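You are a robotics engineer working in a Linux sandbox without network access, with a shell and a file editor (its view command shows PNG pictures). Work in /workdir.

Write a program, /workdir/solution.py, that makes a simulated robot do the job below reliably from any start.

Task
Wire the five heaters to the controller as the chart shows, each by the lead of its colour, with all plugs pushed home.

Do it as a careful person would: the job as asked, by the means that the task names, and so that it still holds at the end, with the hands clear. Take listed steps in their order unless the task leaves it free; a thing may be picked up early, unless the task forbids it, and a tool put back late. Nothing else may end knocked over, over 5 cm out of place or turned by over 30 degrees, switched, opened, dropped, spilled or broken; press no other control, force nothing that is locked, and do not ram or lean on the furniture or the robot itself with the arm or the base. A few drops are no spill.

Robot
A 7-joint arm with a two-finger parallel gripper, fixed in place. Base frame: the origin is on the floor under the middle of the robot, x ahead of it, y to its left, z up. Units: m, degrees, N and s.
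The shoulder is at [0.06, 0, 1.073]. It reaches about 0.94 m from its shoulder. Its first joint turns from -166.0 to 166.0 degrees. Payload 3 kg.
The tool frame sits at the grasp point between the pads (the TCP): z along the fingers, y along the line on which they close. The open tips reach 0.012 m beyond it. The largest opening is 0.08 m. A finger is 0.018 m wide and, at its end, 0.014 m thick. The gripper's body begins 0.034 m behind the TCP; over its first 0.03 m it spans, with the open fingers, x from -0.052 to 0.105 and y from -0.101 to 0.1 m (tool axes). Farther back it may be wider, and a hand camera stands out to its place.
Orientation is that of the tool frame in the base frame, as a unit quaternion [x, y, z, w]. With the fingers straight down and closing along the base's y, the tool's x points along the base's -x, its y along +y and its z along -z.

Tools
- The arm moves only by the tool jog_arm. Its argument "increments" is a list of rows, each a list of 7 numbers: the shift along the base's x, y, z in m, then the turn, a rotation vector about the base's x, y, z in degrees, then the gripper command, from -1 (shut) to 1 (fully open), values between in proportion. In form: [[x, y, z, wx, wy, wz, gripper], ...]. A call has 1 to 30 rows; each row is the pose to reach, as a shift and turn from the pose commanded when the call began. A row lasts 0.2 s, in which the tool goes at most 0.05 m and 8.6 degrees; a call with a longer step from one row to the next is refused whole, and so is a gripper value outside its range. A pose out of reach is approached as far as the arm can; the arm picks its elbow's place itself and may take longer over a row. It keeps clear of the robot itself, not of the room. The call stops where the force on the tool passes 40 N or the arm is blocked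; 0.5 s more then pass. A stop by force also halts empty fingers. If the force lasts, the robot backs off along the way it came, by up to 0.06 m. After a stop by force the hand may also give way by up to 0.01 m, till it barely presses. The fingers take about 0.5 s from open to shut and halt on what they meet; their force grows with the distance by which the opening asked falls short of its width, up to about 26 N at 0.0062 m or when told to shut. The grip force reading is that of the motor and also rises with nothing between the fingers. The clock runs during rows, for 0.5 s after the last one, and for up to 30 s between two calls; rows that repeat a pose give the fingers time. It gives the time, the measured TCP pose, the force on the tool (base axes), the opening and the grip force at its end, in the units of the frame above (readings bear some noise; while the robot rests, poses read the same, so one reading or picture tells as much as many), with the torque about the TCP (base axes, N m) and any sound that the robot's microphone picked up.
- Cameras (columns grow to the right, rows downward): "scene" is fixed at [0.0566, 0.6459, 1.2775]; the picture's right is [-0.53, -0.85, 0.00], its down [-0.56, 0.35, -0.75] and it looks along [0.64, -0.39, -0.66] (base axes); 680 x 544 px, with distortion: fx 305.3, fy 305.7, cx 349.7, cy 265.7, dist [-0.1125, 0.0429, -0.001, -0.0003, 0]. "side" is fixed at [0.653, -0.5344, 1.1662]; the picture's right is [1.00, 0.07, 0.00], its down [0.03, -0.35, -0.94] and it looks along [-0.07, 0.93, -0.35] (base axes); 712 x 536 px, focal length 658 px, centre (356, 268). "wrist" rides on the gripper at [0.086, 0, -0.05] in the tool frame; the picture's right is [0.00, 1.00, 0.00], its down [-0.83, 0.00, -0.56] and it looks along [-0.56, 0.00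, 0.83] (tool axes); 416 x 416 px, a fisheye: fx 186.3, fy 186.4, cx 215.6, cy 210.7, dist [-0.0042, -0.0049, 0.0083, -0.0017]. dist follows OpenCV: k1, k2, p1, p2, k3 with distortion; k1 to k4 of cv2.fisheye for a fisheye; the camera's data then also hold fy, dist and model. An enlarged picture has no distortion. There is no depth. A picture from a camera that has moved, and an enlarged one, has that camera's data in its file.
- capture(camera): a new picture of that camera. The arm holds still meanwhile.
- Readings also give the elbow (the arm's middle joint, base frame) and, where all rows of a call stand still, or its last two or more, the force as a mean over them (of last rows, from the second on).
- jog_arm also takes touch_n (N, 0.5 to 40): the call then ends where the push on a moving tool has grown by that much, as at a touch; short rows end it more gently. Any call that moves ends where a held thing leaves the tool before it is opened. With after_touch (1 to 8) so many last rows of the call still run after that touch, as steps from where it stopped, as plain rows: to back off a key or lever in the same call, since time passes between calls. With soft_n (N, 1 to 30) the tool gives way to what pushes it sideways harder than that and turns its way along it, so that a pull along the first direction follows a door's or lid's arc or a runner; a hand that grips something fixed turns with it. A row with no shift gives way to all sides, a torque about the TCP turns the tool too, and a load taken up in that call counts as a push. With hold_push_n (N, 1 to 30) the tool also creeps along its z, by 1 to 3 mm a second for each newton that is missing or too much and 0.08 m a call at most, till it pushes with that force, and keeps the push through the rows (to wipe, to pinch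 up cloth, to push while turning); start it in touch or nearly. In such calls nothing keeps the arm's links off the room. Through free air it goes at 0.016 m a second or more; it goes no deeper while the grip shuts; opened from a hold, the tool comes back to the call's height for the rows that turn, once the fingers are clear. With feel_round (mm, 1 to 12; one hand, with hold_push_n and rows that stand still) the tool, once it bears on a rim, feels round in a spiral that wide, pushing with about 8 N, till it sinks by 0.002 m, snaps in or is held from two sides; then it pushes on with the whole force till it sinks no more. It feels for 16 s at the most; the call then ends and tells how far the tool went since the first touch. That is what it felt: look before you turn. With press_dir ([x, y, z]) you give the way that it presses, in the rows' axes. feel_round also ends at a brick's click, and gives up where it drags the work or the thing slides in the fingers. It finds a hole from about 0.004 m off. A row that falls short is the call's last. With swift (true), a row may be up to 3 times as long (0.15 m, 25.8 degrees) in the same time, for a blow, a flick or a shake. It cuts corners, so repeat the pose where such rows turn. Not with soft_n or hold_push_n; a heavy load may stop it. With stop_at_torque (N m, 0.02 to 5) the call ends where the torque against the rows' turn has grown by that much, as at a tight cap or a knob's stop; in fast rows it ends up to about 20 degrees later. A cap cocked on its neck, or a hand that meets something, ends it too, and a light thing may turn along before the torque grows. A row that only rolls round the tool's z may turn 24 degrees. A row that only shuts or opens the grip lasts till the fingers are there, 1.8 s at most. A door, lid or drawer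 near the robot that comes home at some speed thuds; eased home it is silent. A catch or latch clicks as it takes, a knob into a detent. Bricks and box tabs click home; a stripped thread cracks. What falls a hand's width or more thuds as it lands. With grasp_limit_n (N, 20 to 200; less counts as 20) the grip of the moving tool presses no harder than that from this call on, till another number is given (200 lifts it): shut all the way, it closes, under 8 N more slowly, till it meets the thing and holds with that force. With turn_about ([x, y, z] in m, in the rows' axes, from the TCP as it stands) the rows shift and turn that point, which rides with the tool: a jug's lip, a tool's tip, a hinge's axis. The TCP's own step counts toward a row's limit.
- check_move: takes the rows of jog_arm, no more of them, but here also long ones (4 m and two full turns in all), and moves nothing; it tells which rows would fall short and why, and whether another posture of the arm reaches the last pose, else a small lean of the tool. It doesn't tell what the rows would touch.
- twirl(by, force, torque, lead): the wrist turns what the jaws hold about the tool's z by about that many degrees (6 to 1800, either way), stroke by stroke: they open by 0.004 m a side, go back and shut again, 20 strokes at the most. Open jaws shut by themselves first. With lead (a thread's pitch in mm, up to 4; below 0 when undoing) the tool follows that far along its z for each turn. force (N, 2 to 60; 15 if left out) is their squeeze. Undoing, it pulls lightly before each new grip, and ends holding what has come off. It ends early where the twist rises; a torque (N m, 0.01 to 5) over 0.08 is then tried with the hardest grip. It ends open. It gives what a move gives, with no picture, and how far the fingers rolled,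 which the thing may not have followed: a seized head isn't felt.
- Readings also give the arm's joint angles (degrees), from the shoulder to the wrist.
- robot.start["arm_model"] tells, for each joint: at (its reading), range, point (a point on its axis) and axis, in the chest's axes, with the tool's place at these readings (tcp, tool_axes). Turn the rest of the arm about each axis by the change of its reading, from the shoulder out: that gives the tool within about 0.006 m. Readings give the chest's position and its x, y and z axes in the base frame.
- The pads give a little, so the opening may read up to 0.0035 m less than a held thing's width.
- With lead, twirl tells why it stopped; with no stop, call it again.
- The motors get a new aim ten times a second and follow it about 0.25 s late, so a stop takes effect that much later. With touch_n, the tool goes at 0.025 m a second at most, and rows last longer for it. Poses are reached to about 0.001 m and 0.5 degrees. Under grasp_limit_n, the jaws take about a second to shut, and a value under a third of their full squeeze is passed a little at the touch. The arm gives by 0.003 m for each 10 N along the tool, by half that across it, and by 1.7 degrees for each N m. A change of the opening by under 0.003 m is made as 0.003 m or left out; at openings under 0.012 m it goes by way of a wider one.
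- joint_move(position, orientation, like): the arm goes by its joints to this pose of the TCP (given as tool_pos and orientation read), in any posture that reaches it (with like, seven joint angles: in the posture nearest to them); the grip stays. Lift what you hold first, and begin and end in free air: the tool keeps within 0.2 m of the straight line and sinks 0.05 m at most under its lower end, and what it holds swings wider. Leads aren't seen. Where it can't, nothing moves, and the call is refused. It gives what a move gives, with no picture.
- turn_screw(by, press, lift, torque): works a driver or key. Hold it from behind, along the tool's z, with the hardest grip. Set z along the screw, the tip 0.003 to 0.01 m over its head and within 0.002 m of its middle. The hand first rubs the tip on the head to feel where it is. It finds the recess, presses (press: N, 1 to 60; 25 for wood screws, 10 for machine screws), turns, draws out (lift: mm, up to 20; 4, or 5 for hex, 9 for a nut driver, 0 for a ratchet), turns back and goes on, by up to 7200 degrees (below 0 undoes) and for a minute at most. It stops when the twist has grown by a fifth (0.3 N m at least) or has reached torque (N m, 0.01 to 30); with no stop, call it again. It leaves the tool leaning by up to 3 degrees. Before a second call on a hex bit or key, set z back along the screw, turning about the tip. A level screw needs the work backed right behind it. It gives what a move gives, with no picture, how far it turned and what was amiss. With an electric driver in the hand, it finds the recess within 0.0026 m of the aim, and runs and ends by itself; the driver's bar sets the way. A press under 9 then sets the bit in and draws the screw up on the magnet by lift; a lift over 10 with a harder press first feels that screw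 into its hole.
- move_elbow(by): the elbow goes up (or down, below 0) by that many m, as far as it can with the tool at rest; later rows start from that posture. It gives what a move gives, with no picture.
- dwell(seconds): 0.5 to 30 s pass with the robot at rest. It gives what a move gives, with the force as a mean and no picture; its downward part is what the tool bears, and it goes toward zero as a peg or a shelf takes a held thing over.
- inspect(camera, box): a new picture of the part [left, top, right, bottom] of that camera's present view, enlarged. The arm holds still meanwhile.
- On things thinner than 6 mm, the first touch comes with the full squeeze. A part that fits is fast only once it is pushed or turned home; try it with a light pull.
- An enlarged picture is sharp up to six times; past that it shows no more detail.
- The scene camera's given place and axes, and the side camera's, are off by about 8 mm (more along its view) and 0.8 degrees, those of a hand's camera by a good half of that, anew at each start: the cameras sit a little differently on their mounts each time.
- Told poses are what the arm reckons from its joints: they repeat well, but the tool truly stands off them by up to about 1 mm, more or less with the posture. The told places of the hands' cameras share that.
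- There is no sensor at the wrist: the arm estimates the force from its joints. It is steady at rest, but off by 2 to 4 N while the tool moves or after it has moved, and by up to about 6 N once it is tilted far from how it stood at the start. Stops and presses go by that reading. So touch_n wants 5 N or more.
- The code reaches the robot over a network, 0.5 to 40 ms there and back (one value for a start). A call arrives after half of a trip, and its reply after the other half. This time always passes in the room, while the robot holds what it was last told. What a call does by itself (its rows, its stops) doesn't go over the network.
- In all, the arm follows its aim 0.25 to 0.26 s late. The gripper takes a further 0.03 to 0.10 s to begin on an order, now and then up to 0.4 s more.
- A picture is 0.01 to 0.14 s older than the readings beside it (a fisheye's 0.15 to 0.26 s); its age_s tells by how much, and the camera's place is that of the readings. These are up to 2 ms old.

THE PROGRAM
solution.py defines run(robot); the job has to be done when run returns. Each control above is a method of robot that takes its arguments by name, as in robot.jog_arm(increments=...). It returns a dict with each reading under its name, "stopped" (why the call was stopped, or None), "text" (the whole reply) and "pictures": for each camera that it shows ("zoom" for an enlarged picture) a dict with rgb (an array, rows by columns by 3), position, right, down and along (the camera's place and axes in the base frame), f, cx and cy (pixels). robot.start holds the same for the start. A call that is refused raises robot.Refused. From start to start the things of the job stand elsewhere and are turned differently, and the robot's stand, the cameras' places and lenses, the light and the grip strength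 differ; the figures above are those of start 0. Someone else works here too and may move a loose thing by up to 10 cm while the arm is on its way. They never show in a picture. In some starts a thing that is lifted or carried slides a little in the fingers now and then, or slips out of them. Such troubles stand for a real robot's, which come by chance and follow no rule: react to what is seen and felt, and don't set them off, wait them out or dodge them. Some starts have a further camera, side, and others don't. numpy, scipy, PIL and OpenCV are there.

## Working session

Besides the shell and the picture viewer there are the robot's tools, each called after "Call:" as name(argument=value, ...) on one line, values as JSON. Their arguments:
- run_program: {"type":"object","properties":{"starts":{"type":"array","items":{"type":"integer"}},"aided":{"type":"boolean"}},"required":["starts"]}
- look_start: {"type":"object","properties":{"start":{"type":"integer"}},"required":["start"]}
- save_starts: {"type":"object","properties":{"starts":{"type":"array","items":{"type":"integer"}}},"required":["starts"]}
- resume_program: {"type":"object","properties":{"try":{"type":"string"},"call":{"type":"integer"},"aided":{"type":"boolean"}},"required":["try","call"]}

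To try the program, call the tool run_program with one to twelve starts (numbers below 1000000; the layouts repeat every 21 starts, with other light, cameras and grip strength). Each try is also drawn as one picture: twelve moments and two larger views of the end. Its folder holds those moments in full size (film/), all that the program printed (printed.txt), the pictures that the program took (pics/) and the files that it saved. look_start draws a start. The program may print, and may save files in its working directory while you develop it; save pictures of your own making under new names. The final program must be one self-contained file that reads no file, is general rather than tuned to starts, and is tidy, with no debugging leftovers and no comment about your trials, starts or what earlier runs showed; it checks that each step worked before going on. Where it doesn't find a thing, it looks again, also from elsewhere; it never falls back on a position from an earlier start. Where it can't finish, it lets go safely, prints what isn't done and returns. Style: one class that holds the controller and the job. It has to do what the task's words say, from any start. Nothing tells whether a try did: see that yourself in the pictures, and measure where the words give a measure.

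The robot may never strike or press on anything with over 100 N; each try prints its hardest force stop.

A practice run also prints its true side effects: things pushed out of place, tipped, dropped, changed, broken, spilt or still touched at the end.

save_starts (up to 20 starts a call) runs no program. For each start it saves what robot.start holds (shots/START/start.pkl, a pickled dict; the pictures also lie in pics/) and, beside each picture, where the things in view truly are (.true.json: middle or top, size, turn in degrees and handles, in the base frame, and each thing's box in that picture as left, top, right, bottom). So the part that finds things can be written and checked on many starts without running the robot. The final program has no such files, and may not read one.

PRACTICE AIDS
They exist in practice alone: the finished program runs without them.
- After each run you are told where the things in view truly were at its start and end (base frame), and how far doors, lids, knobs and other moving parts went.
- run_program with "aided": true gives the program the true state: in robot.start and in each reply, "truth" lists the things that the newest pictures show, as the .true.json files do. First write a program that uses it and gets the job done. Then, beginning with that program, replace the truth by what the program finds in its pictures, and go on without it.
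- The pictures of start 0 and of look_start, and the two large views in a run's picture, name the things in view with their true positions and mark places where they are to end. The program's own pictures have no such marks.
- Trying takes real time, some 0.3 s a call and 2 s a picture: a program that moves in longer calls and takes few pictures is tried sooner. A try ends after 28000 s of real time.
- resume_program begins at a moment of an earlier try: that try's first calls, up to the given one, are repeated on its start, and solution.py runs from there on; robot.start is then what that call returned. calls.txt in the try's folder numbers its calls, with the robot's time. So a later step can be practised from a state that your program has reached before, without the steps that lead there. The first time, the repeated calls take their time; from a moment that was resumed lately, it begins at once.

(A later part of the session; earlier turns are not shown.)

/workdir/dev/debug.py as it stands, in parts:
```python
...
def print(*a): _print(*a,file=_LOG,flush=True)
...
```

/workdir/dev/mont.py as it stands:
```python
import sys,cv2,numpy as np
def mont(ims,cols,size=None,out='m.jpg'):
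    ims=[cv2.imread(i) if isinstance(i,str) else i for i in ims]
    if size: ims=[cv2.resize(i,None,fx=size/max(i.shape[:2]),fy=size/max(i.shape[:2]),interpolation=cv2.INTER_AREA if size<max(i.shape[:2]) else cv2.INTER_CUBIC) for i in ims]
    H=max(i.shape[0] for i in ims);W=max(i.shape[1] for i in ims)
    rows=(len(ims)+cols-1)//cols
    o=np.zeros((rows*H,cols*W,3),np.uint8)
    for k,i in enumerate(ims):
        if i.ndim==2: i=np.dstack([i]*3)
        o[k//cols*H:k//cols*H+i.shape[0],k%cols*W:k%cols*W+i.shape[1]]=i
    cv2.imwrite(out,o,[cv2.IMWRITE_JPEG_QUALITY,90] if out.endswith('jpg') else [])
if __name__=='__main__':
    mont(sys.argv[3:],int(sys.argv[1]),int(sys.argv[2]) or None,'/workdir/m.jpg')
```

```bash
cd /workdir; sed -n '/^=== look from call 34[0-9]/,/^=== look from call 46/p' runs/014_start5/log.txt | cut -c1-260 | grep -v 'F\[-\?[0-3], -\?[0-3], -\?[0-3]\] g0.0[0-9]* q[^]]*\] $' | head -90
```

```text
=== look from call 349 seated 8
plugs yellow1 [436, -103, 7] -85 | green0 [-53, -140, 7] 85
close 359 yellow at [ 438.7 -103.7    9. ] yaw -87.8 pitch 0.1 sup [0.99 0.83] sleeve True
shift 360 yellow1 [439, -104, 9] -88 lengthwise 0.83 -> yellow1 [439, -140, 7] -88
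   #362 t433.6 d[-0.4, -0.7, -22.2] w[0, 0, 0] {'touch_n': 6} p[438.7, -105.5, 24.9] F[-1, 0, 5] g0.0421 q[-135, -58, 138, 97, 58, 45, -74] 
   #363 t434.9 d[0.0, 0.0, 0.0] w[0, 0, 0]  p[438.9, -105.3, 25.6] F[0, -1, 6] g0.0307 q[-135, -58, 138, 97, 58, 45, -74] 
   #367 t440.5 d[-0.6, 0.0, -24.6] w[0, 0, 0] {'touch_n': 6} p[438.9, -140.7, 25.6] F[-1, 1, 2] g0.0307 q[-135, -55, 138, 103, 61, 43, -79] ["stopped in row 9: the force on the tool changed by as much as was asked; the commanded pose now lies on the row's line
=== look from call 369 seated 8
plugs yellow1 [438, -140, 7] -85 | green0 [-51, -141, 7] 85
close 379 yellow at [ 438.7 -137.8    7.9] yaw -88.4 pitch 1.4 sup [0.67 0.7 ] sleeve True
grip 380 yellow1 [439, -138, 8] -88 gap 0.028 cost 0.12 up 8.4
   #382 t458.9 d[-0.3, 0.2, -22.4] w[0, 0, 0] {'touch_n': 6} p[435.5, -138.1, 16.7] F[0, 4, 3] g0.0281 q[-111, -78, 121, 107, 78, 34, 16] 
   #383 t460.2 d[0.0, 0.0, 0.0] w[0, 0, 0]  p[435.5, -138.1, 16.6] F[0, 4, 5] g0.0139 q[-111, -77, 121, 107, 78, 34, 15] 
held 386 yellow tool [-1.5  0.   8.1] pitch 66.4 yaw -0.4 sup [0.75] sleeve True
socket 388 [-0.3 -0.   0.6] lean 23.6
touch 391 14.7 [330.7 -36.   37.7]
   #392 t476.8 d[0.0, 28.3, 0.0] w[0, 0, 0] {'touch_n': 26} p[331.0, -19.4, 38.2] F[1, 0, 2] g0.0139 q[-121, -58, 136, 101, 89, 38, -84] ['heard: snap', "stopped in row 18: the force on the tool changed by as much as was asked; the commanded pose now lies on t
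push 392 31.2 heard: snap
=== look from call 394 seated 9
plugs green0 [-51, -142, 7] 85
close 403 green at [ -55.5 -140.7    5.3] yaw 86.6 pitch 3.6 sup [0.54 0.51] sleeve True
grip 404 green0 [-55, -141, 5] 87 gap 0.028 cost 1.12 up 11.3
   #407 t496.9 d[0.0, 0.0, 0.0] w[0, 0, 0]  p[-53.2, -138.5, 17.4] F[-2, 4, 2] g0.0144 q[-85, -43, 137, 127, 86, 52, -147] 
   #408 t498.2 d[0.0, 0.0, 60.6] w[0, 0, 0]  p[-53.2, -139.0, 76.3] F[-3, 6, -3] g0.0144 q[-80, -35, 130, 131, 78, 53, -141] 
   #409 t500.9 d[132.0, -16.0, 1.7] w[-35, 1, -84]  p[-29.6, -130.4, 74.3] F[-8, 9, -2] g0.0143 q[-76, -37, 127, 132, 79, 46, -111] ['stops so far: 1, the hardest at 47 N', 'stopped in row 6: the force on the tool passed its limit at 47 N (the readings are fro
Trying again: the arm was stopped in row 6: the force on the tool passed its limit at 47 N (the readings are from after the stop); the commanded pose is now the measured one.
   #410 t501.6 d[0.0, 0.0, 3.7] w[0, 0, 0]  p[-29.9, -128.8, 77.5] F[-9, 9, -4] g0.0143 q[-75, -37, 127, 131, 78, 46, -110] ['stops so far: 1, the hardest at 47 N']
   #411 t502.5 d[0.3, -1.6, 0.0] w[6, -5, -2]  p[-30.0, -130.3, 77.0] F[-8, 9, -3] g0.0143 q[-75, -35, 128, 134, 90, 41, -119] ['stops so far: 1, the hardest at 47 N']
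   #412 t503.6 d[0.4, -0.1, -35.0] w[0, 0, 0]  p[-28.8, -131.7, 43.3] F[-7, 5, 2] g0.0143 q[-77, -40, 132, 132, 96, 42, -123] ['stops so far: 1, the hardest at 47 N']
   #413 t506.3 d[-0.8, 1.3, -26.3] w[0, 0, 0] {'touch_n': 6} p[-31.9, -127.7, 20.5] F[-4, 3, 1] g0.0143 q[-80, -44, 135, 130, 100, 42, -126] ['stops so far: 1, the hardest at 47 N', "stopped in row 9: the force on the tool changed by as much as was asked; the 
   #414 t508.3 d[0.0, 0.0, 0.0] w[0, 0, 0]  p[-33.0, -127.1, 21.6] F[-1, -1, 0] g0.0282 q[-80, -44, 134, 130, 100, 42, -126] ['stops so far: 1, the hardest at 47 N']
   #415 t509.4 d[0.0, 0.0, 56.4] w[0, 0, 0]  p[-30.4, -128.9, 76.0] F[-1, 0, -1] g0.0282 q[-74, -36, 128, 134, 91, 41, -120] ['stops so far: 1, the hardest at 47 N']
=== look from call 415 seated 9
   #416 t512.1 d[-109.5, -63.8, 158.5] w[-31, 10, -55]  p[-139.3, -193.0, 234.8] F[-1, 1, 0] g0.08 q[-27, -37, 88, 131, 43, 67, -10] ['stops so far: 1, the hardest at 47 N']
   #418 t514.9 d[302.8, 0.2, -0.3] w[0, 1, 0]  p[163.3, -192.4, 234.0] F[-2, 1, 1] g0.08 q[-57, -28, 85, 136, 29, 59, -38] ['stops so far: 1, the hardest at 47 N']
   #420 t517.7 d[303.6, -0.4, 0.5] w[0, 0, 0]  p[467.1, -193.2, 234.1] F[-2, 0, 2] g0.08 q[-125, -39, 117, 103, 31, 66, -64] ['stops so far: 1, the hardest at 47 N']
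plugs green0 [-43, -141, 7] 65
   #423 t522.1 d[-507.4, 51.1, -153.1] w[32, -7, 63]  p[-40.5, -141.9, 81.3] F[0, 0, -1] g0.0278 q[-86, -26, 141, 136, 80, 34, -123] ['stops so far: 1, the hardest at 47 N']
close 424 green at [ -44.4 -138.2    5.9] yaw 63.8 pitch 2.4 sup [0.63 0.51] sleeve True
grip 425 green0 [-44, -138, 6] 64 gap 0.028 cost 0.12 up 8.4
   #426 t523.8 d[-1.3, 2.3, -45.1] w[2, 1, -1]  p[-41.8, -139.5, 36.5] F[-1, 1, 2] g0.0278 q[-87, -35, 142, 132, 93, 39, -132] ['stops so far: 1, the hardest at 47 N']
   #427 t526.1 d[0.1, -0.0, -22.3] w[0, 0, 0] {'touch_n': 6} p[-41.8, -139.4, 16.4] F[0, 0, 2] g0.0278 q[-85, -40, 140, 131, 98, 42, -134] ['stops so far: 1, the hardest at 47 N', "stopped in row 8: the force on the tool changed by as much as was asked; the co
   #428 t527.5 d[0.0, 0.0, 0.0] w[0, 0, 0]  p[-42.0, -139.1, 16.6] F[-2, 2, 2] g0.0143 q[-85, -40, 140, 131, 98, 42, -134] ['stops so far: 1, the hardest at 47 N']
   #429 t528.8 d[0.0, 0.0, 61.4] w[0, 0, 0]  p[-42.3, -139.2, 77.6] F[1, 4, -2] g0.0143 q[-80, -31, 133, 135, 88, 40, -127] ['stops so far: 1, the hardest at 47 N']
   #430 t531.2 d[121.1, -15.8, 0.4] w[-31, 7, -63]  p[-21.5, -129.2, 76.5] F[-9, 9, 0] g0.0144 q[-76, -34, 130, 133, 80, 37, -96] ['stops so far: 2, the hardest at 51 N', 'stopped in row 5: the force on the tool passed its limit at 51 N (the readings are from 
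Trying again: the arm was stopped in row 5: the force on the tool passed its limit at 51 N (the readings are from after the stop); the commanded pose is now the measured one.
   #431 t532.2 d[-0.0, -0.8, 0.0] w[6, -5, -2]  p[-22.2, -129.8, 75.8] F[-7, 7, 2] g0.0144 q[-77, -33, 133, 135, 95, 31, -109] ['stops so far: 2, the hardest at 51 N']
   #432 t533.3 d[0.7, -0.2, -33.8] w[0, 0, 0]  p[-20.6, -130.4, 43.8] F[-7, 3, 2] g0.0144 q[-80, -38, 136, 133, 103, 33, -115] ['stops so far: 2, the hardest at 51 N']
   #433 t535.8 d[-0.9, 0.4, -26.8] w[0, 0, 0] {'touch_n': 6} p[-24.4, -128.4, 20.8] F[-7, 2, 5] g0.0145 q[-80, -42, 138, 131, 107, 34, -117] ['stops so far: 2, the hardest at 51 N', "stopped in row 9: the force on the tool changed by as much as was asked; the 
   #434 t538.2 d[0.0, 0.0, 0.0] w[0, 0, 0]  p[-25.9, -127.7, 21.4] F[1, 0, 1] g0.0276 q[-80, -42, 138, 131, 107, 34, -116] ['stops so far: 2, the hardest at 51 N']
   #435 t539.3 d[0.0, 0.0, 56.6] w[0, 0, 0]  p[-21.8, -129.9, 76.8] F[0, 1, 0] g0.0276 q[-76, -33, 132, 135, 97, 31, -110] ['stops so far: 2, the hardest at 51 N']
=== look from call 435 seated 9
   #436 t541.6 d[-118.1, -62.8, 157.7] w[-29, 14, -39]  p[-140.2, -192.9, 234.8] F[-1, 0, -1] g0.0793 q[-27, -31, 89, 132, 38, 64, -6] ['stops so far: 2, the hardest at 51 N']
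   #438 t544.4 d[303.7, 0.1, -0.3] w[0, 0, 0]  p[163.0, -192.3, 234.4] F[-1, 1, 0] g0.0793 q[-55, -21, 84, 136, 22, 56, -32] ['stops so far: 2, the hardest at 51 N']
   #440 t547.2 d[303.9, -0.5, 0.1] w[0, 0, 0]  p[467.3, -192.6, 234.2] F[-1, 1, 0] g0.0793 q[-126, -37, 120, 104, 29, 65, -62] ['stops so far: 2, the hardest at 51 N']
plugs green0 [-36, -134, 7] 55
   #443 t551.8 d[-504.0, 57.3, -146.8] w[6, -12, -35]  p[-36.9, -135.7, 87.4] F[-1, 1, 0] g0.0424 q[-66, -37, 126, 134, 54, 32, 8] ['stops so far: 2, the hardest at 51 N']
close 444 green at [ -35.  -133.1    6.3] yaw 51.2 pitch 9.5 sup [0.51 0.6 ] sleeve True
shift 445 green0 [-35, -133, 6] 51 lengthwise 1.94 -> green0 [-35, -180, 7] 51
   #446 t553.7 d[2.9, 0.0, -44.3] w[9, 1, -4]  p[-34.0, -135.4, 43.4] F[0, 1, 1] g0.0424 q[-79, -37, 141, 133, 77, 22, -10] ['stops so far: 2, the hardest at 51 N']
   #447 t555.5 d[0.0, -0.3, -22.3] w[0, 1, 0] {'touch_n': 6} p[-33.8, -134.9, 32.5] F[0, 1, 3] g0.0424 q[-80, -39, 142, 132, 79, 23, -11] ['stops so far: 2, the hardest at 51 N', "stopped in row 6: the force on the tool changed by as much as was asked; the com
Trying again: something is under the fingers.
   #448 t556.6 d[0.0, 0.0, 45.5] w[0, 0, 0]  p[-34.3, -135.6, 77.3] F[-1, 2, -1] g0.0424 q[-74, -32, 134, 136, 70, 24, -4] ['stops so far: 2, the hardest at 51 N']
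=== look from call 448 seated 9
   #449 t558.9 d[-105.6, -57.1, 157.2] w[-14, 8, 40]  p[-139.0, -192.5, 234.9] F[0, 0, 0] g0.08 q[-30, 0, 96, 134, 4, 53, 18] ['stops so far: 2, the hardest at 51 N']
   #451 t562.0 d[302.5, -0.2, -0.4] w[0, 0, 0]  p[163.3, -193.0, 235.1] F[0, 1, 2] g0.08 q[-24, -4, 54, 137, 2, 53, -17] ['stops so far: 2, the hardest at 51 N']
   #453 t564.7 d[303.6, 0.2, -0.6] w[0, 0, 0]  p[466.8, -192.6, 234.1] F[0, 0, 0] g0.08 q[-32, 27, 39, 104, -24, 64, -28] ['stops so far: 2, the hardest at 51 N']
plugs 
   #456 t568.9 d[-509.6, 63.5, -148.1] w[8, -3, 43]  p[-43.2, -129.1, 85.9] F[2, 1, 3] g0.08 q[4, 31, 46, 132, -44, 33, -4] ['stops so far: 2, the hardest at 51 N']
shift 456 green0 [-84, -85, 8] 43 cable 5.91 -> green0 [-24, -180, 7] 43
   #457 t570.5 d[0.4, 0.1, -52.9] w[0, 0, 0]  p[-42.3, -128.8, 33.1] F[0, 0, 2] g0.0199 q[11, 38, 37, 129, -51, 29, 1] ['stops so far: 2, the hardest at 51 N']
   #458 t572.1 d[-0.4, -0.2, -22.1] w[0, 0, 0] {'touch_n': 6} p[-41.6, -128.4, 25.7] F[3, 1, 2] g0.0199 q[12, 39, 36, 128, -52, 28, 2] ['stops so far: 2, the hardest at 51 N', "stopped in row 5: the force on the tool changed by as much as was asked; the comman
Trying again: something is under the fingers.
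   #459 t573.2 d[0.0, 0.0, 52.3] w[0, 0, 0]  p[-42.5, -129.4, 78.4] F[0, 0, 0] g0.0199 q[6, 32, 44, 132, -44, 32, -4] ['stops so far: 2, the hardest at 51 N']
=== look from call 459 seated 9
   #460 t575.3 d[-97.4, -63.3, 156.1] w[-8, 3, -43]  p[-139.9, -191.8, 233.9] F[0, 0, 0] g0.08 q[-1, 1, 67, 134, 3, 53, 19] ['stops so far: 2, the hardest at 51 N']
   #462 t578.1 d[303.4, -0.9, 0.6] w[0, 0, 0]  p[163.7, -193.2, 234.6] F[-1, 0, 2] g0.08 q[-18, -4, 47, 137, 1, 53, -16] ['stops so far: 2, the hardest at 51 N']
   #464 t580.9 d[303.2, 0.5, -0.1] w[0, 0, 0]  p[467.3, -193.4, 234.3] F[0, -1, 0] g0.08 q[-27, 25, 33, 104, -21, 62, -30] ['stops so far: 2, the hardest at 51 N']
plugs 
   #467 t585.2 d[-502.8, 56.7, -148.3] w[8, -3, 46]  p[-36.4, -135.6, 86.4] F[1, 0, 0] g0.08 q[8, 28, 42, 134, -39, 30, -10] ['stops so far: 2, the hardest at 51 N']
shift 467 green0 [-85, -86, 8] 44 cable 6.25 -> green0 [-25, -180, 7] 44
   #468 t587.1 d[0.9, -1.1, -53.4] w[0, 0, 0]  p[-35.3, -137.3, 33.0] F[0, 1, 3] g0.0199 q[14, 35, 33, 131, -47, 26, -4] ['stops so far: 2, the hardest at 51 N']
   #469 t588.7 d[-0.2, 0.6, -22.0] w[0, 0, 0] {'touch_n': 6} p[-35.1, -135.9, 26.5] F[0, 2, 2] g0.0199 q[15, 36, 32, 131, -48, 25, -4] ['stops so far: 2, the hardest at 51 N', "stopped in row 5: the force on the tool changed by as much as was asked; the comman
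Trying again: something is under the fingers.
   #470 t589.8 d[0.0, 0.0, 51.5] w[0, 0, 0]  p[-34.7, -136.9, 77.2] F[-1, 1, 1] g0.0199 q[9, 29, 40, 134, -40, 29, -10] ['stops so far: 2, the hardest at 51 N']
=== look from call 470 seated 9
   #471 t592.1 d[-105.1, -55.8, 157.3] w[-8, 3, -46]  p[-140.6, -192.5, 234.3] F[0, 1, 1] g0.08 q[8, 0, 58, 134, 3, 54, 19] ['stops so far: 2, the hardest at 51 N']
   #473 t594.9 d[304.2, -0.3, 0.2] w[0, 0, 0]  p[164.0, -193.1, 234.4] F[-1, 2, 2] g0.08 q[-7, -3, 37, 137, -1, 53, -15] ['stops so far: 2, the hardest at 51 N']
   #475 t597.7 d[302.9, 0.4, 0.1] w[0, 0, 0]  p[467.1, -192.9, 234.7] F[0, 1, 0] g0.08 q[-20, 23, 25, 104, -17, 62, -32] ['stops so far: 2, the hardest at 51 N']
plugs 
```

```bash
cd /workdir; cat > dev/maps.py <<'E'
import sys,cv2,re,numpy as np
from mont import mont
run=sys.argv[1]; calls=[int(x) for x in re.findall(r'=== look from call (\d+)',open(f'/workdir/runs/{run}/log.txt').read())]
im=cv2.imread(f'/workdir/runs/{run}/maps.jpg'); H=im.shape[0]/((len(calls)+1)//2); W=im.shape[1]//2
want=[min(range(len(calls)),key=lambda k:abs(calls[k]-int(c))) for c in sys.argv[2:]]
mont([im[int(k//2*H):int(k//2*H+H),k%2*W:k%2*W+W] for k in want],2,None,'/workdir/m.jpg'); print(calls)
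E
python dev/maps.py 014_start5 37 100 350 392 432 447 547 598
```

```text
[36, 62, 90, 108, 143, 177, 209, 240, 270, 298, 324, 349, 369, 394, 415, 435, 448, 459, 470, 481, 492, 503, 512, 523, 536, 548, 585, 603]
```

View /workdir/m.jpg

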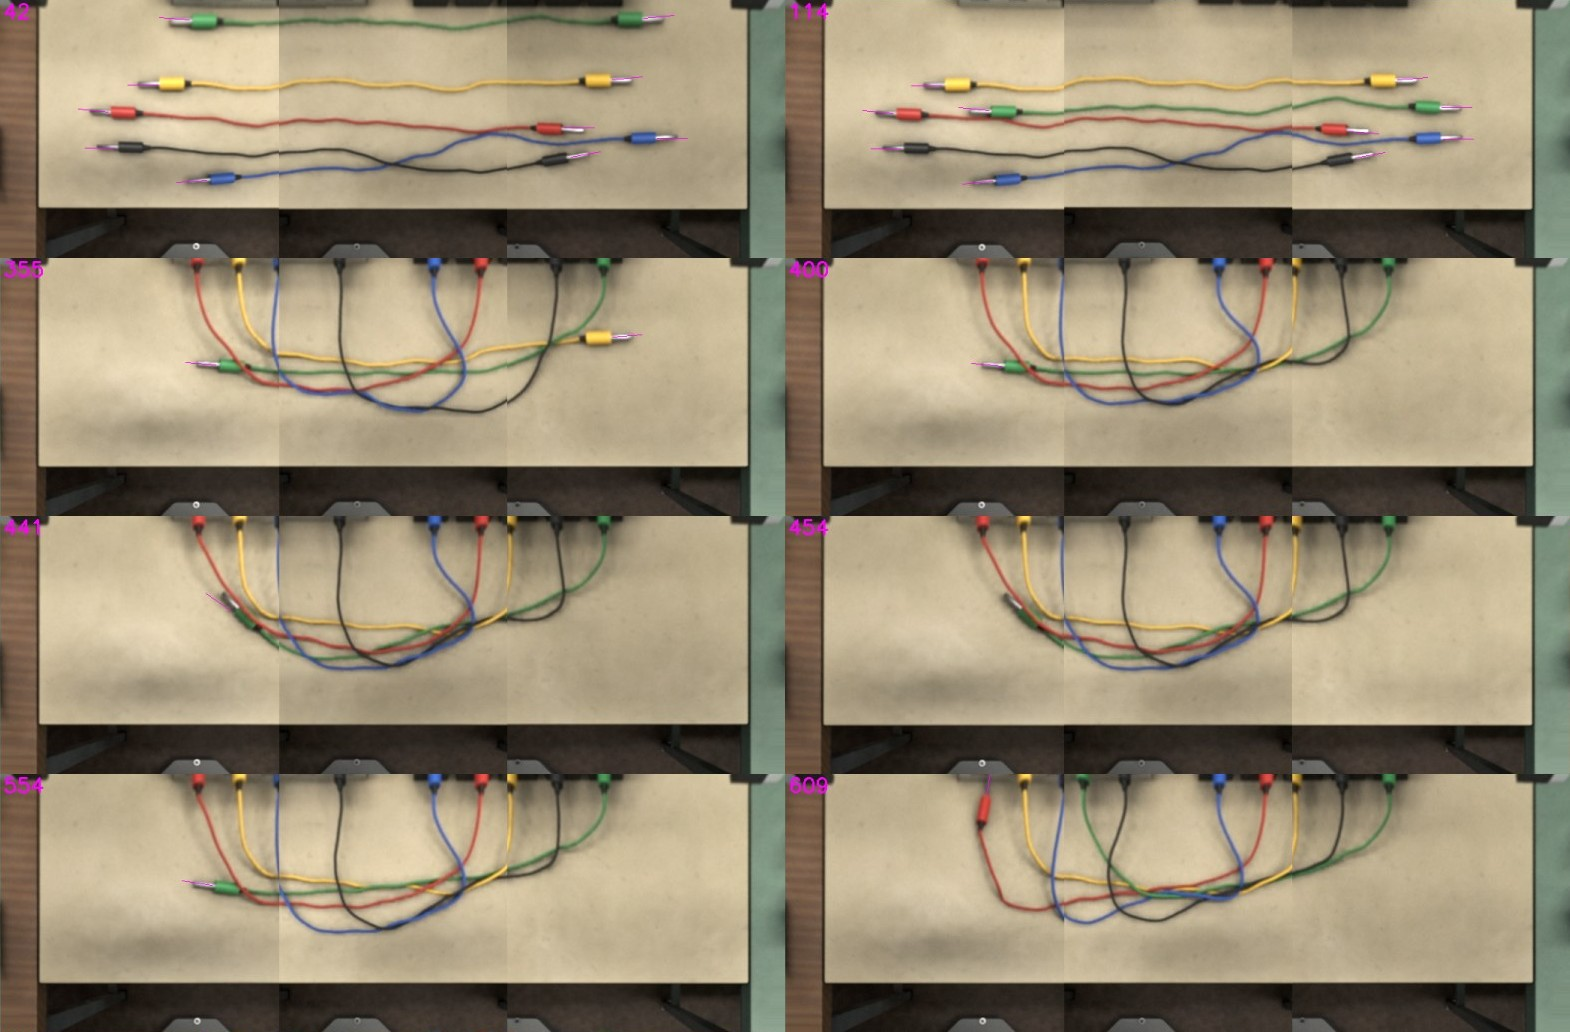

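```bash
cd /workdir; sed -i 's/min(range(len(calls)),key=lambda k:abs(calls\[k\]-int(c)))/min(range(len(calls)),key=lambda k:abs(calls[k]-int(c)))/' dev/maps.py; python dev/maps.py 014_start14 37 150 415 445; cp m.jpg a.jpg; python dev/maps.py 014_start9 37 165 395 422; cp m.jpg b.jpg; python dev/maps.py 014_start15 37 143 210 400;  cp m.jpg c.jpg; python dev/mont.py 1 0 a.jpg b.jpg c.jpg
```

```text
[36, 61, 87, 114, 149, 182, 215, 246, 276, 305, 334, 362, 389, 414, 427, 440, 460]
[36, 60, 85, 110, 136, 163, 196, 227, 258, 288, 317, 344, 369, 394, 407, 420]
[36, 47, 67, 91, 116, 142, 174, 205, 222, 237, 267, 296, 324, 350, 376, 401, 412, 421, 439, 456, 477, 503]
```

View /workdir/m.jpg

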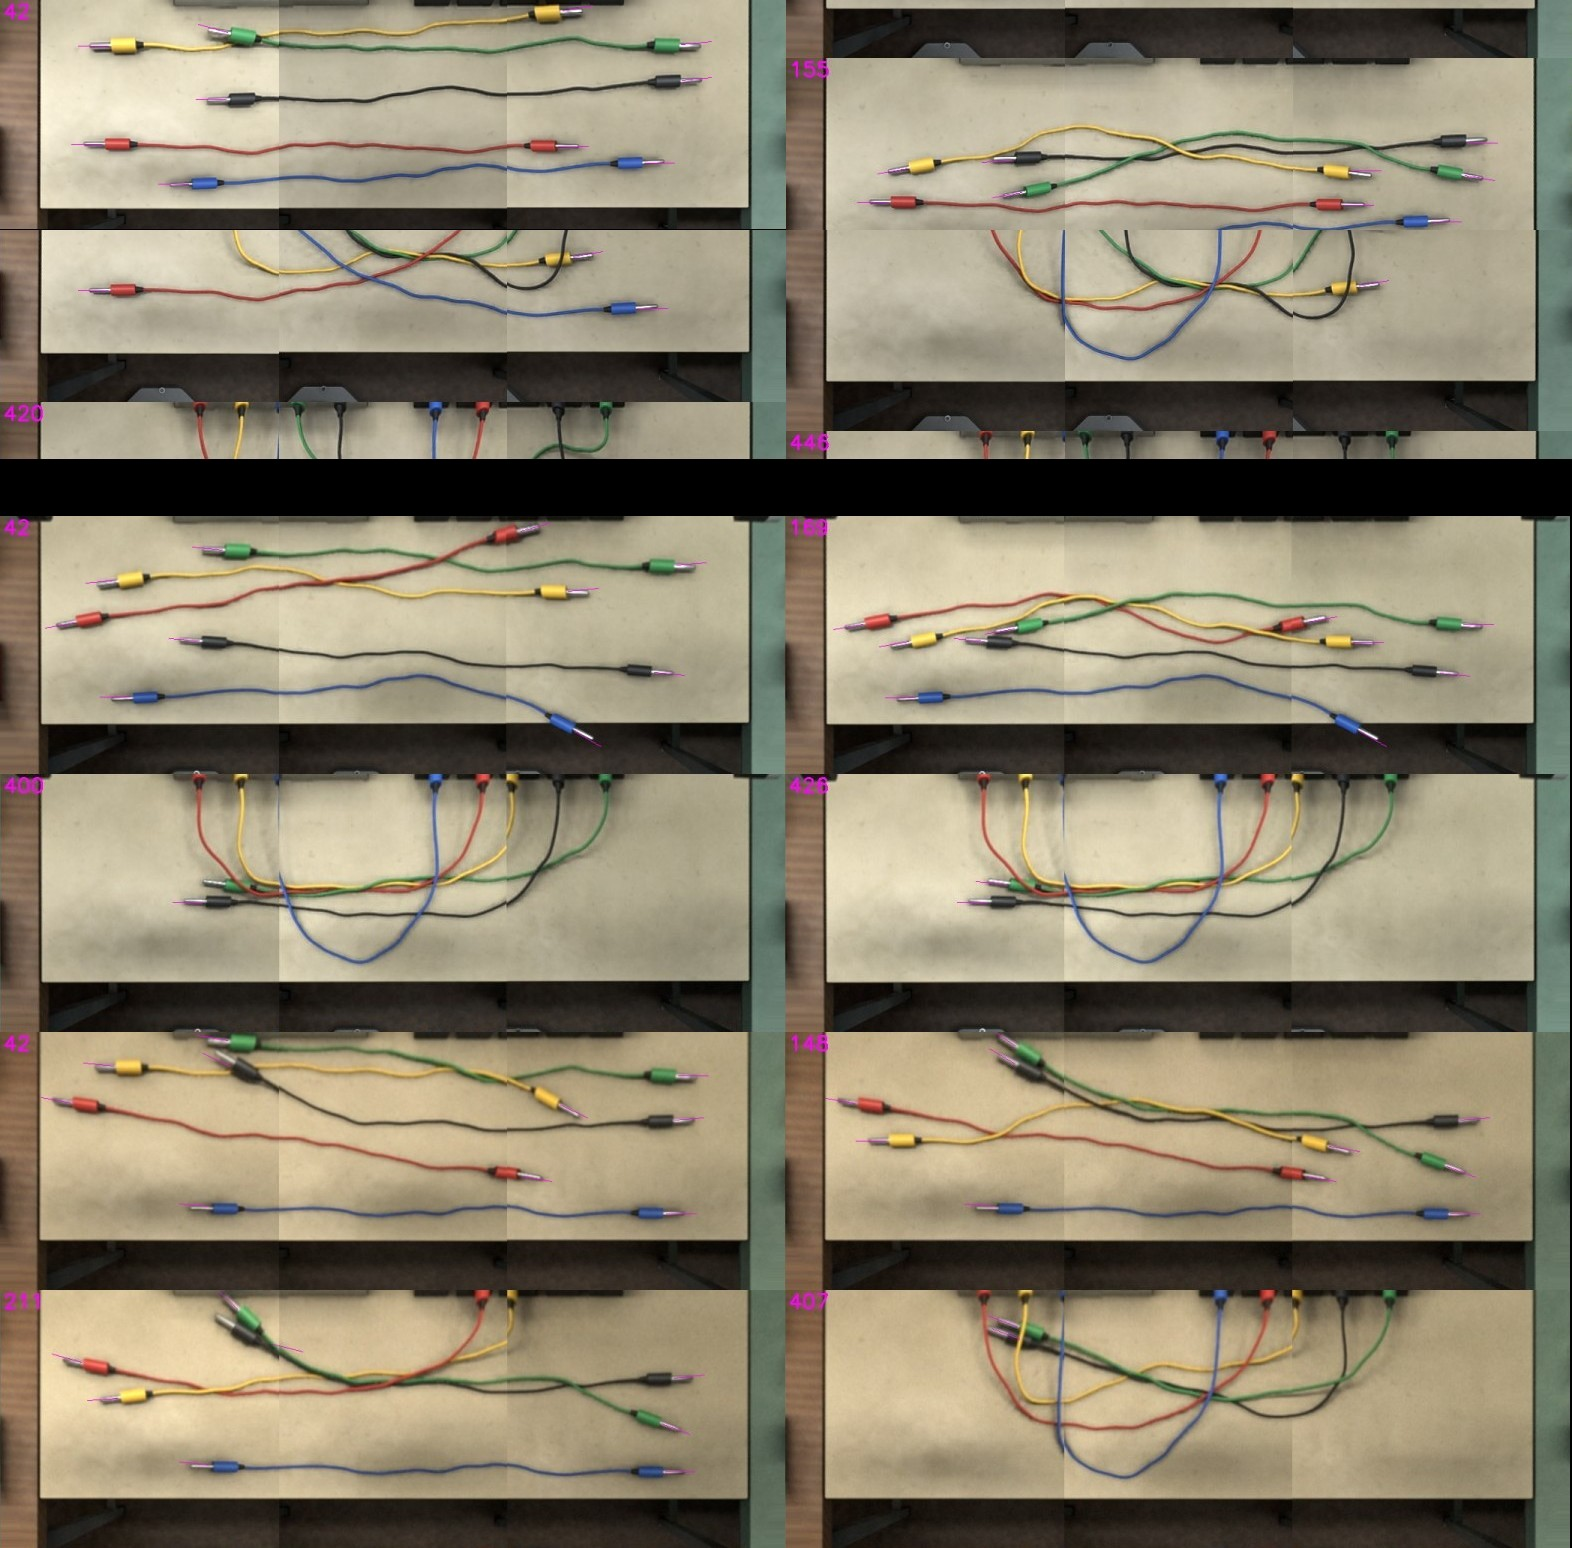

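```bash
cd /workdir; sed -i 's|H=im.shape\[0\]/((len(calls)+1)//2)|H=258|' dev/maps.py; sed -n '/^=== look from call 36/,/^=== look from call 91/p' runs/014_start15/log.txt | cut -c1-200 | grep -v 'g0.08 '; grep -h '^touch\|^felt\|^push\|^socket' runs/014_start{5,9,14,15}/log.txt | awk '{printf "%s ", ($1=="socket"? "\n" $3 $4 $5 $6 : $1 " " $3 " " ($1=="push"? $5: $4 $5 $6 $7))}' | cut -c1-150; grep -h '^home' runs/014_start{5,15}/log.txt | cut -c1-120
```

```text
=== look from call 36 seated 0
plugs red0 [-246, -94, 7] 80 | red1 [317, -185, 7] -100 | yellow0 [-188, -43, 7] 85 | yellow1 [370, -85, 7] -115 | green1 [525, -54, 7] -90 | green0 [-37, -11, 7] 80 | blue1 [509, -238, 7] -90 | blue0
Trying again: there is no grip on the green lead.
=== look from call 47 seated 0
plugs red0 [-247, -94, 7] 80 | red1 [317, -185, 7] -100 | yellow0 [-189, -44, 7] 85 | yellow1 [369, -86, 7] -115 | green1 [524, -56, 7] -90 | green0 [-38, -11, 7] 80 | blue1 [507, -239, 7] -90 | blue0
   #60 t63.4 d[-504.9, 137.3, -147.8] w[16, -25, -24]  p[-38.2, -55.3, 87.2] F[0, 0, 0] g0.042 q[75, 42, -20, 107, -6, 16, 48] 
close 61 black at [-36.7 -54.2  15.5] yaw 62.1 pitch 4.9 sup [0.41 0.6 ] sleeve True
shift 62 black0 [-37, -54, 16] 62 lengthwise 1.3 -> black0 [-37, -170, 7] 62
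   #63 t65.3 d[-0.1, -4.3, -35.8] w[5, 1, -3]  p[-37.7, -59.2, 50.8] F[1, -3, 1] g0.042 q[72, 46, -17, 108, -3, 9, 49] 
   #64 t67.5 d[-0.6, -0.4, -21.4] w[0, 0, 0] {'touch_n': 6} p[-38.5, -60.4, 30.1] F[1, -1, 0] g0.042 q[72, 48, -16, 107, -3, 8, 49] 
   #65 t68.8 d[0.0, 0.0, 0.0] w[0, 0, 0]  p[-38.6, -60.3, 30.2] F[1, -1, 0] g0.0 q[72, 48, -16, 107, -3, 8, 49] 
   #66 t70.1 d[0.0, 0.0, 0.0] w[0, 0, 0]  p[-38.7, -60.4, 30.2] F[1, -1, 0] g0.0423 q[72, 48, -16, 107, -3, 8, 49] 
Trying again: the fingers did not take hold.
   #67 t71.2 d[0.0, 0.0, 47.8] w[0, 0, 0]  p[-38.1, -60.1, 77.1] F[-1, -1, -1] g0.0423 q[72, 42, -17, 109, -3, 11, 48] 
=== look from call 67 seated 0
plugs red0 [-246, -94, 7] 80 | red1 [318, -185, 7] -100 | yellow0 [-187, -44, 7] 85 | yellow1 [370, -86, 7] -115 | green1 [524, -56, 7] -90 | green0 [-37, -11, 7] 80 | blue1 [507, -239, 7] -90 | blue0
   #80 t81.6 d[-97.4, 105.6, -146.7] w[7, -11, -25]  p[369.8, -87.5, 88.1] F[1, -1, 0] g0.042 q[36, 45, -16, 93, 18, 39, -9] 
close 81 yellow at [371.1 -87.7   9.5] yaw -122.4 pitch 2.7 sup [0.92 0.64] sleeve True
shift 82 yellow1 [371, -88, 10] -122 lengthwise 1.0 -> yellow1 [371, -150, 7] -102
   #83 t83.4 d[0.0, -1.0, -41.6] w[-3, -1, -7]  p[369.8, -88.3, 46.7] F[-1, -1, 1] g0.042 q[38, 51, -18, 91, 18, 36, 0] 
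   #84 t85.5 d[0.0, -0.1, -22.2] w[0, 0, 0] {'touch_n': 6} p[369.8, -88.6, 24.5] F[0, 1, 2] g0.0421 q[37, 54, -17, 90, 18, 35, 0] 
   #85 t87.3 d[0.0, 0.0, 0.0] w[0, 0, 0]  p[369.7, -88.5, 25.0] F[1, -2, 4] g0.0309 q[37, 53, -17, 90, 18, 35, 0] 
   #86 t88.6 d[0.0, 0.0, 53.0] w[0, 0, 0]  p[369.3, -89.0, 77.6] F[0, 0, 0] g0.0309 q[40, 48, -20, 93, 18, 39, -1] 
   #87 t89.7 d[0.7, -62.2, 0.0] w[0, 0, 20]  p[369.0, -150.3, 77.3] F[1, 0, 1] g0.0309 q[35, 38, -15, 108, 16, 30, -23] 
   #88 t90.9 d[1.1, -1.0, -29.3] w[0, 0, 0]  p[371.3, -151.3, 47.8] F[2, -1, 0] g0.0309 q[33, 42, -13, 107, 17, 27, -24] 
   #89 t93.4 d[-1.3, 0.1, -24.8] w[0, 0, 0] {'touch_n': 6} p[370.6, -151.9, 25.3] F[0, -3, 1] g0.0309 q[32, 45, -12, 106, 17, 25, -24] ["stopped in row 9: the force on the tool changed by as much as w
   #90 t94.7 d[0.0, 0.0, 0.0] w[0, 0, 0]  p[370.6, -151.8, 25.2] F[0, -2, 1] g0.0418 q[32, 45, -12, 106, 17, 25, -24] 
   #91 t95.8 d[0.0, 0.0, 52.8] w[0, 0, 0]  p[369.6, -151.6, 77.6] F[0, 0, -1] g0.0418 q[34, 38, -14, 109, 15, 30, -23] 
=== look from call 91 seated 0

[0.40.-0.4] touch 12.4 [-50.-37.143.9] felt 18.2 [-50.1-31.344.] push 25.1  push 31.2 snap 
[0.5-0.-0.2] touch 2.5 [0.9-46.942.6] felt 18.1 [0.1-31.143.4] push 20.3  push 29.9 snap 
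[-0.-0.0.1]lean touch 10.8 [447.-35.937.7] felt 18.9 [446.8-27.837.6] push 29.9 snap 
[-0.20.-1.2]lean touch 3.6 [215.2-44.736.3] felt 19.2 [215.2-28.937.] push 30.5 snap 
[0.30.-1. touch 2.6 [273.1-46.136.7] felt 18.3 [272.6-30.437.] push 30.3 snap 
[-0.30.0.9]lean touch 14.4 [388.6-36.239.6] push 33.1 snap 
[-0.5-0.1.5]lean touch 15.4 [99.5-33.845.2] push 32.4 snap 
[-0.80.1.] touch 14.1 [-100.9-33.944.5] push 31.1 snap 
[-0.3-0.0.6]lean touch 14.7 [330.7-36.37.7] push 31.2 snap 
[0.10.-0.3] touch 3.2 [50.2-43.745.6] felt 19.0 [50.5-27.546.3] push 30.7 snap 
[-0.2-0.-0.2]lean touch 15.4 [-99.8-33.343.4] push 30.6 snap 
[-0.30.-0.4]lean touch 13.0 [331.6-35.539.4] felt 20.7 [331.3-27.739.6] push 30.7 snap 
[-0.3-0.-0.] touch 14.9 [273.5-32.740.9] push 31.3 snap 
[-0.6-0.-0.1]lean touch 1.8 [215.1-47.237.3] felt 18.2 [214.9-30.638.6] push 29.7 snap 
[-0.50.0.2]lean touch 10.8 [-50.1-40.944.6] felt 19.3 [-49.5-32.245.7] push 30.5 snap 
[0.40.-0.6] touch 3.0 [448.-45.337.7] felt 19.2 [447.7-29.38.3] push 30.9 snap 
[-0.20.-0.1]lean touch 14.4 [389.5-34.937.4] push 31.3 snap 
[-0.40.0.4]lean touch 13.3 [-100.1-37.844.1] push 30.5 snap 
[-0.10.-0.1]lean touch 13.5 [-0.1-37.944.5] push 31.0 snap 
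[-0.30.0.2]lean touch 13.1 [49.8-35.747.1] push 30.5 snap 
[-0.10.0.1]lean touch 13.4 [273.-34.740.3] push 25.4  push 31.0 snap 
[-0.70.0.6]lean touch 14.1 [388.8-32.337.7] push 31.2 snap 
[-0.1-0.-0.1]lean touch 13.5 [99.8-35.544.9] push 31.3 snap 
[-0.20.0.1]lean touch 14.8 [-50.5-34.645.] push 30.5 snap 
[0.10.-0.1] touch 12.5 [-0.3-36.145.4] felt 19.8 [-0.9-28.446.1] push 36.3 snap 
[-0.10.1.9]lean touch 12.1 [447.2-33.938.6] felt 20.1 [446.5-25.739.1] push 30.7 snap 
[0.50.1.] touch 12.6 [215.4-34.539.6] felt 20.0 [215.2-27.40.] push 30.3 snap 
[0.2-0.0.5] touch 15.1 [-100.-33.45.9] push 30.4 snap 
[-0.60.1.4]lean touch 12.5 [332.1-39.43.] felt 19.0 [332.4-32.342.6] push 31.3 snap 
[-0.8-0.-0.2]lean touch 12.3 [274.1-36.37.6] felt 20.0 [274.1-28.237.9] push 31.1 snap 
[0.1-0.0.7] touch 13.0 [1.4-34.43.8] felt 20.4 [1.4-26.643.8] push 31.5 snap 
[-0.1-0.0.1]lean touch 12.6 [391.-35.538.] felt 20.2 [390.3-27.938.1] push 31.6 snap 
[-0.4-0.0.1]lean touch 11.5 [-48.7-36.344.2] felt 19.9 [-48.9-27.745.1] push 31.3 snap 
[0.50.0.] touch 14.8 [-98.1-32.443.3] push 30.8 snap 
[0.0.0.2]lean touch 8.8 [448.5-39.338.1] felt 19.0 [448.9-29.37.9] push 30.5 snap 
[-0.50.-0.6]lean touch 11.7 [216.4-37.538.9] felt 19.1 [216.6-30.39.3] push 30.7 snap 
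Nonelean29.0 touch 11.6 [101.4-41.343.2] felt 20.7 [101.-32.243.5] push 31.6 snap 
[0.1-0.0.3] touch 11.4 [51.9-36.343.3] felt 19.3 [51.9-28.443.5] push 30.5 snap 
home 575 red at [272.5 -15.6  30.1] yaw 0.0 pitch -0.0 sup [0.9] sleeve True 0.4
home 576 yellow at [330.5 -15.6  30. ] yaw 0.0 pitch -0.0 sup [0.85] sleeve True 0.4
home 577 black at [388.4 -15.6  29.8] yaw 0.0 pitch -0.0 sup [0.63] sleeve True 0.4
home 578 green at [446.3 -15.8  29.7] yaw -0.1 pitch 0.0 sup [0.67] sleeve True 0.2
home 579 blue at [214.6 -15.6  30.3] yaw 0.5 pitch -0.0 sup [0.78] sleeve True 0.6
home 581 red at [-100.4  -21.2   35.9] yaw -0.0 pitch -0.0 sup [0.85] sleeve True -5.4
home 582 yellow at [-50.4 -15.7  35.8] yaw 0.0 pitch -0.0 sup [0.84] sleeve True 0.3
home 583 black at [ 99.3 -15.5  35.4] yaw -0.0 pitch -0.0 sup [0.71] sleeve True 0.6
home 584 green at [ 49.5 -15.4  35.5] yaw 0.0 pitch -0.0 sup [0.59] sleeve True 0.6
home 585 blue at [ -0.6 -16.7  35.7] yaw 0.0 pitch -0.0 sup [0.87] sleeve True -0.7
home 629 red at [272.3 -15.6  30.1] yaw 0.0 pitch -0.0 sup [0.9] sleeve True 0.4
home 630 yellow at [330.4 -15.7  30. ] yaw 0.0 pitch -0.0 sup [0.86] sleeve True 0.3
home 631 black at [388.5 -15.7  29.8] yaw 0.0 pitch -0.0 sup [0.63] sleeve True 0.2
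home 632 green at [446.2 -15.6  29.7] yaw -0.1 pitch 0.0 sup [0.69] sleeve True 0.4
home 633 blue at [214.6 -15.7  30.3] yaw 0.5 pitch -0.0 sup [0.77] sleeve True 0.5
home 635 red at [-100.1  -15.5   35.9] yaw 0.4 pitch -0.0 sup [0.77] sleeve True 0.4
home 636 yellow at [-50.4 -15.5  35.8] yaw 0.0 pitch -0.0 sup [0.81] sleeve True 0.5
home 637 black at [ 99.4 -15.4  35.4] yaw -0.0 pitch 0.0 sup [0.62] sleeve True 0.7
home 638 green at [ 49.5 -15.3  35.5] yaw 0.0 pitch -0.0 sup [0.6] sleeve True 0.7
home 639 blue at [ -0.6 -16.6  35.7] yaw 0.0 pitch -0.0 sup [0.86] sleeve True -0.6
home 530 green at [446.6 -15.7  29.6] yaw -0.0 pitch 0.0 sup [0.67] sleeve True 0.5
home 531 blue at [215.4 -15.6  30.3] yaw 0.0 pitch 0.0 sup [0.76] sleeve True 0.4
home 532 black at [388.9 -15.7  29.9] yaw -0.0 pitch 0.0 sup [0.42] sleeve True 0.6
home 533 yellow at [331.  -16.1  30.1] yaw 0.0 pitch 0.0 sup [0.76] sleeve True 0.2
home 534 red at [273.  -16.2  30.2] yaw -0.0 pitch -0.0 sup [0.89] sleeve True -0.0
home 536 yellow at [-49.9 -15.1  35.6] yaw -0.3 pitch -0.0 sup [0.73] sleeve True 1.0
home 537 red at [-99.6 -15.2  35.8] yaw 0.5 pitch -0.0 sup [0.76] sleeve True 0.9
home 538 blue at [  0.1 -15.4  35.4] yaw 0.0 pitch -0.0 sup [0.81] sleeve True 0.6
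home 539 green at [ 50.1 -15.4  35.3] yaw -0.0 pitch -0.0 sup [0.63] sleeve True 0.6
home 540 black at [100.  -15.1  35.1] yaw -0.0 pitch 0.0 sup [0.42] sleeve True 0.7
```

```bash
cd /workdir; tail -16 runs/014_start14/log.txt | cut -c1-210; tail -9 runs/014_start9/log.txt | cut -c1-210; ls runs/014_start14/film | head -30
```

```text
   #448 t572.1 d[524.3, 46.1, -147.4] w[10, -8, 15]  p[384.2, -146.4, 87.1] F[0, 0, -1] g0.0422 q[128, -76, -110, 89, -72, 66, -29] 
close 449 yellow at [ 383.6 -146.9    9.2] yaw -80.1 pitch 0.5 sup [0.81 0.82] sleeve True
shift 450 yellow1 [384, -147, 9] -80 lengthwise 1.5 -> yellow1 [424, -180, 7] -80
   #451 t573.9 d[-0.5, -1.8, -41.0] w[0, 0, -5]  p[383.1, -148.0, 46.7] F[1, 0, -1] g0.0422 q[130, -78, -114, 88, -75, 62, -23] 
   #452 t576.0 d[0.6, -0.3, -22.6] w[0, 0, 0] {'touch_n': 6} p[383.4, -148.5, 24.2] F[-1, -1, 1] g0.0422 q[130, -80, -115, 87, -76, 61, -23] 
   #453 t577.4 d[0.0, 0.0, 0.0] w[0, 0, 0]  p[384.1, -148.6, 24.9] F[0, 0, 3] g0.0311 q[131, -80, -115, 87, -76, 61, -23] 
   #454 t578.5 d[0.0, 0.0, 53.1] w[0, 0, 0]  p[383.8, -149.3, 76.8] F[-1, 0, -1] g0.0311 q[128, -76, -112, 90, -73, 64, -23] 
   #455 t579.6 d[40.3, -32.4, 0.0] w[0, 0, 0]  p[421.5, -177.1, 76.1] F[-3, 10, -3] g0.0311 q[126, -76, -112, 87, -72, 65, -28] 
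Trying again: the arm fell short.
   #456 t580.3 d[0.0, 3.1, 0.0] w[-4, 3, 0]  p[423.0, -175.5, 76.0] F[-2, 7, -2] g0.0311 q[130, -75, -113, 84, -72, 70, -28] 
   #457 t581.4 d[-1.5, 1.5, -34.0] w[0, 0, 0]  p[422.6, -176.2, 42.4] F[-1, -1, 0] g0.0311 q[131, -78, -115, 82, -74, 67, -28] 
   #458 t583.6 d[-1.1, 2.2, -25.4] w[0, 0, 0] {'touch_n': 6} p[422.1, -174.7, 25.5] F[-1, -1, 1] g0.0311 q[132, -79, -116, 81, -74, 66, -28] ["stopped in row 8: the force on the tool changed by as much as was a
   #459 t584.9 d[0.0, 0.0, 0.0] w[0, 0, 0]  p[422.1, -174.7, 25.5] F[-1, -1, 0] g0.0422 q[132, -79, -116, 81, -74, 66, -28] 
   #460 t586.0 d[0.0, 0.0, 52.5] w[0, 0, 0]  p[420.6, -173.5, 77.5] F[-1, 3, -1] g0.0422 q[130, -75, -113, 84, -72, 69, -28] 
=== look from call 460 seated 9
   #461 t587.2 d[46.8, -19.3, 157.0] w[-6, 5, -10]  p[440.4, -173.2, 152.5] F[1, -1, 2] g0.0799 q[132, -70, -111, 78, -67, 78, -24] ['heard: pop', 'stops so far: 1, the hardest at 45 N', 'stopped in row 4: the 
close 429 green at [ -45.7 -145.3    7.9] yaw 82.7 pitch 1.0 sup [0.82 0.57] sleeve True
shift 430 green0 [-46, -145, 8] 83 lengthwise 1.8 -> green0 [-26, -200, 7] 83
   #431 t527.1 d[-0.1, -1.2, -42.0] w[1, 0, -2]  p[-45.9, -147.3, 45.2] F[1, 2, -1] g0.0416 q[66, 30, -10, 130, 14, 15, 6] 
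   #432 t529.2 d[0.4, 0.6, -22.3] w[0, 0, 0] {'touch_n': 6} p[-45.2, -146.4, 23.6] F[3, 1, 0] g0.0416 q[64, 34, -8, 128, 16, 13, 5] 
   #433 t530.7 d[0.0, 0.0, 0.0] w[0, 0, 0]  p[-45.4, -145.9, 24.3] F[1, 1, 2] g0.0308 q[64, 34, -8, 128, 16, 14, 5] 
   #434 t531.9 d[0.0, 0.0, 53.7] w[0, 0, 0]  p[-44.5, -146.6, 76.4] F[2, 2, -2] g0.0308 q[68, 26, -12, 131, 15, 19, 6] 
   #435 t533.0 d[19.0, -54.0, 0.0] w[0, 0, 0]  p[-29.2, -195.8, 77.2] F[-4, 16, -7] g0.0308 q[66, 20, -11, 141, 16, 13, 3] 
Trying again: the arm fell short.
   #436 t533.6 d[0.0, 22.8, 0.0] w[-5, 4, 0]  p[-25.9, -177.9, 76.9] F[1, 1, -1] g0.0308 q[67, 23, -14, 134, 12, 25, 6] 
00_0s.png
01_25s.png
02_50s.png
03_83s.png
04_112s.png
05_141s.png
06_177s.png
07_221s.png
08_277s.png
09_375s.png
10_483s.png
11_587s.png
```

```bash
cd /workdir; python - <<'E'
import cv2
im=cv2.imread('runs/014_start14/film/11_587s.png'); print(im.shape); cv2.imwrite('m.jpg',im)
E
```

```text
(400, 640, 3)
```

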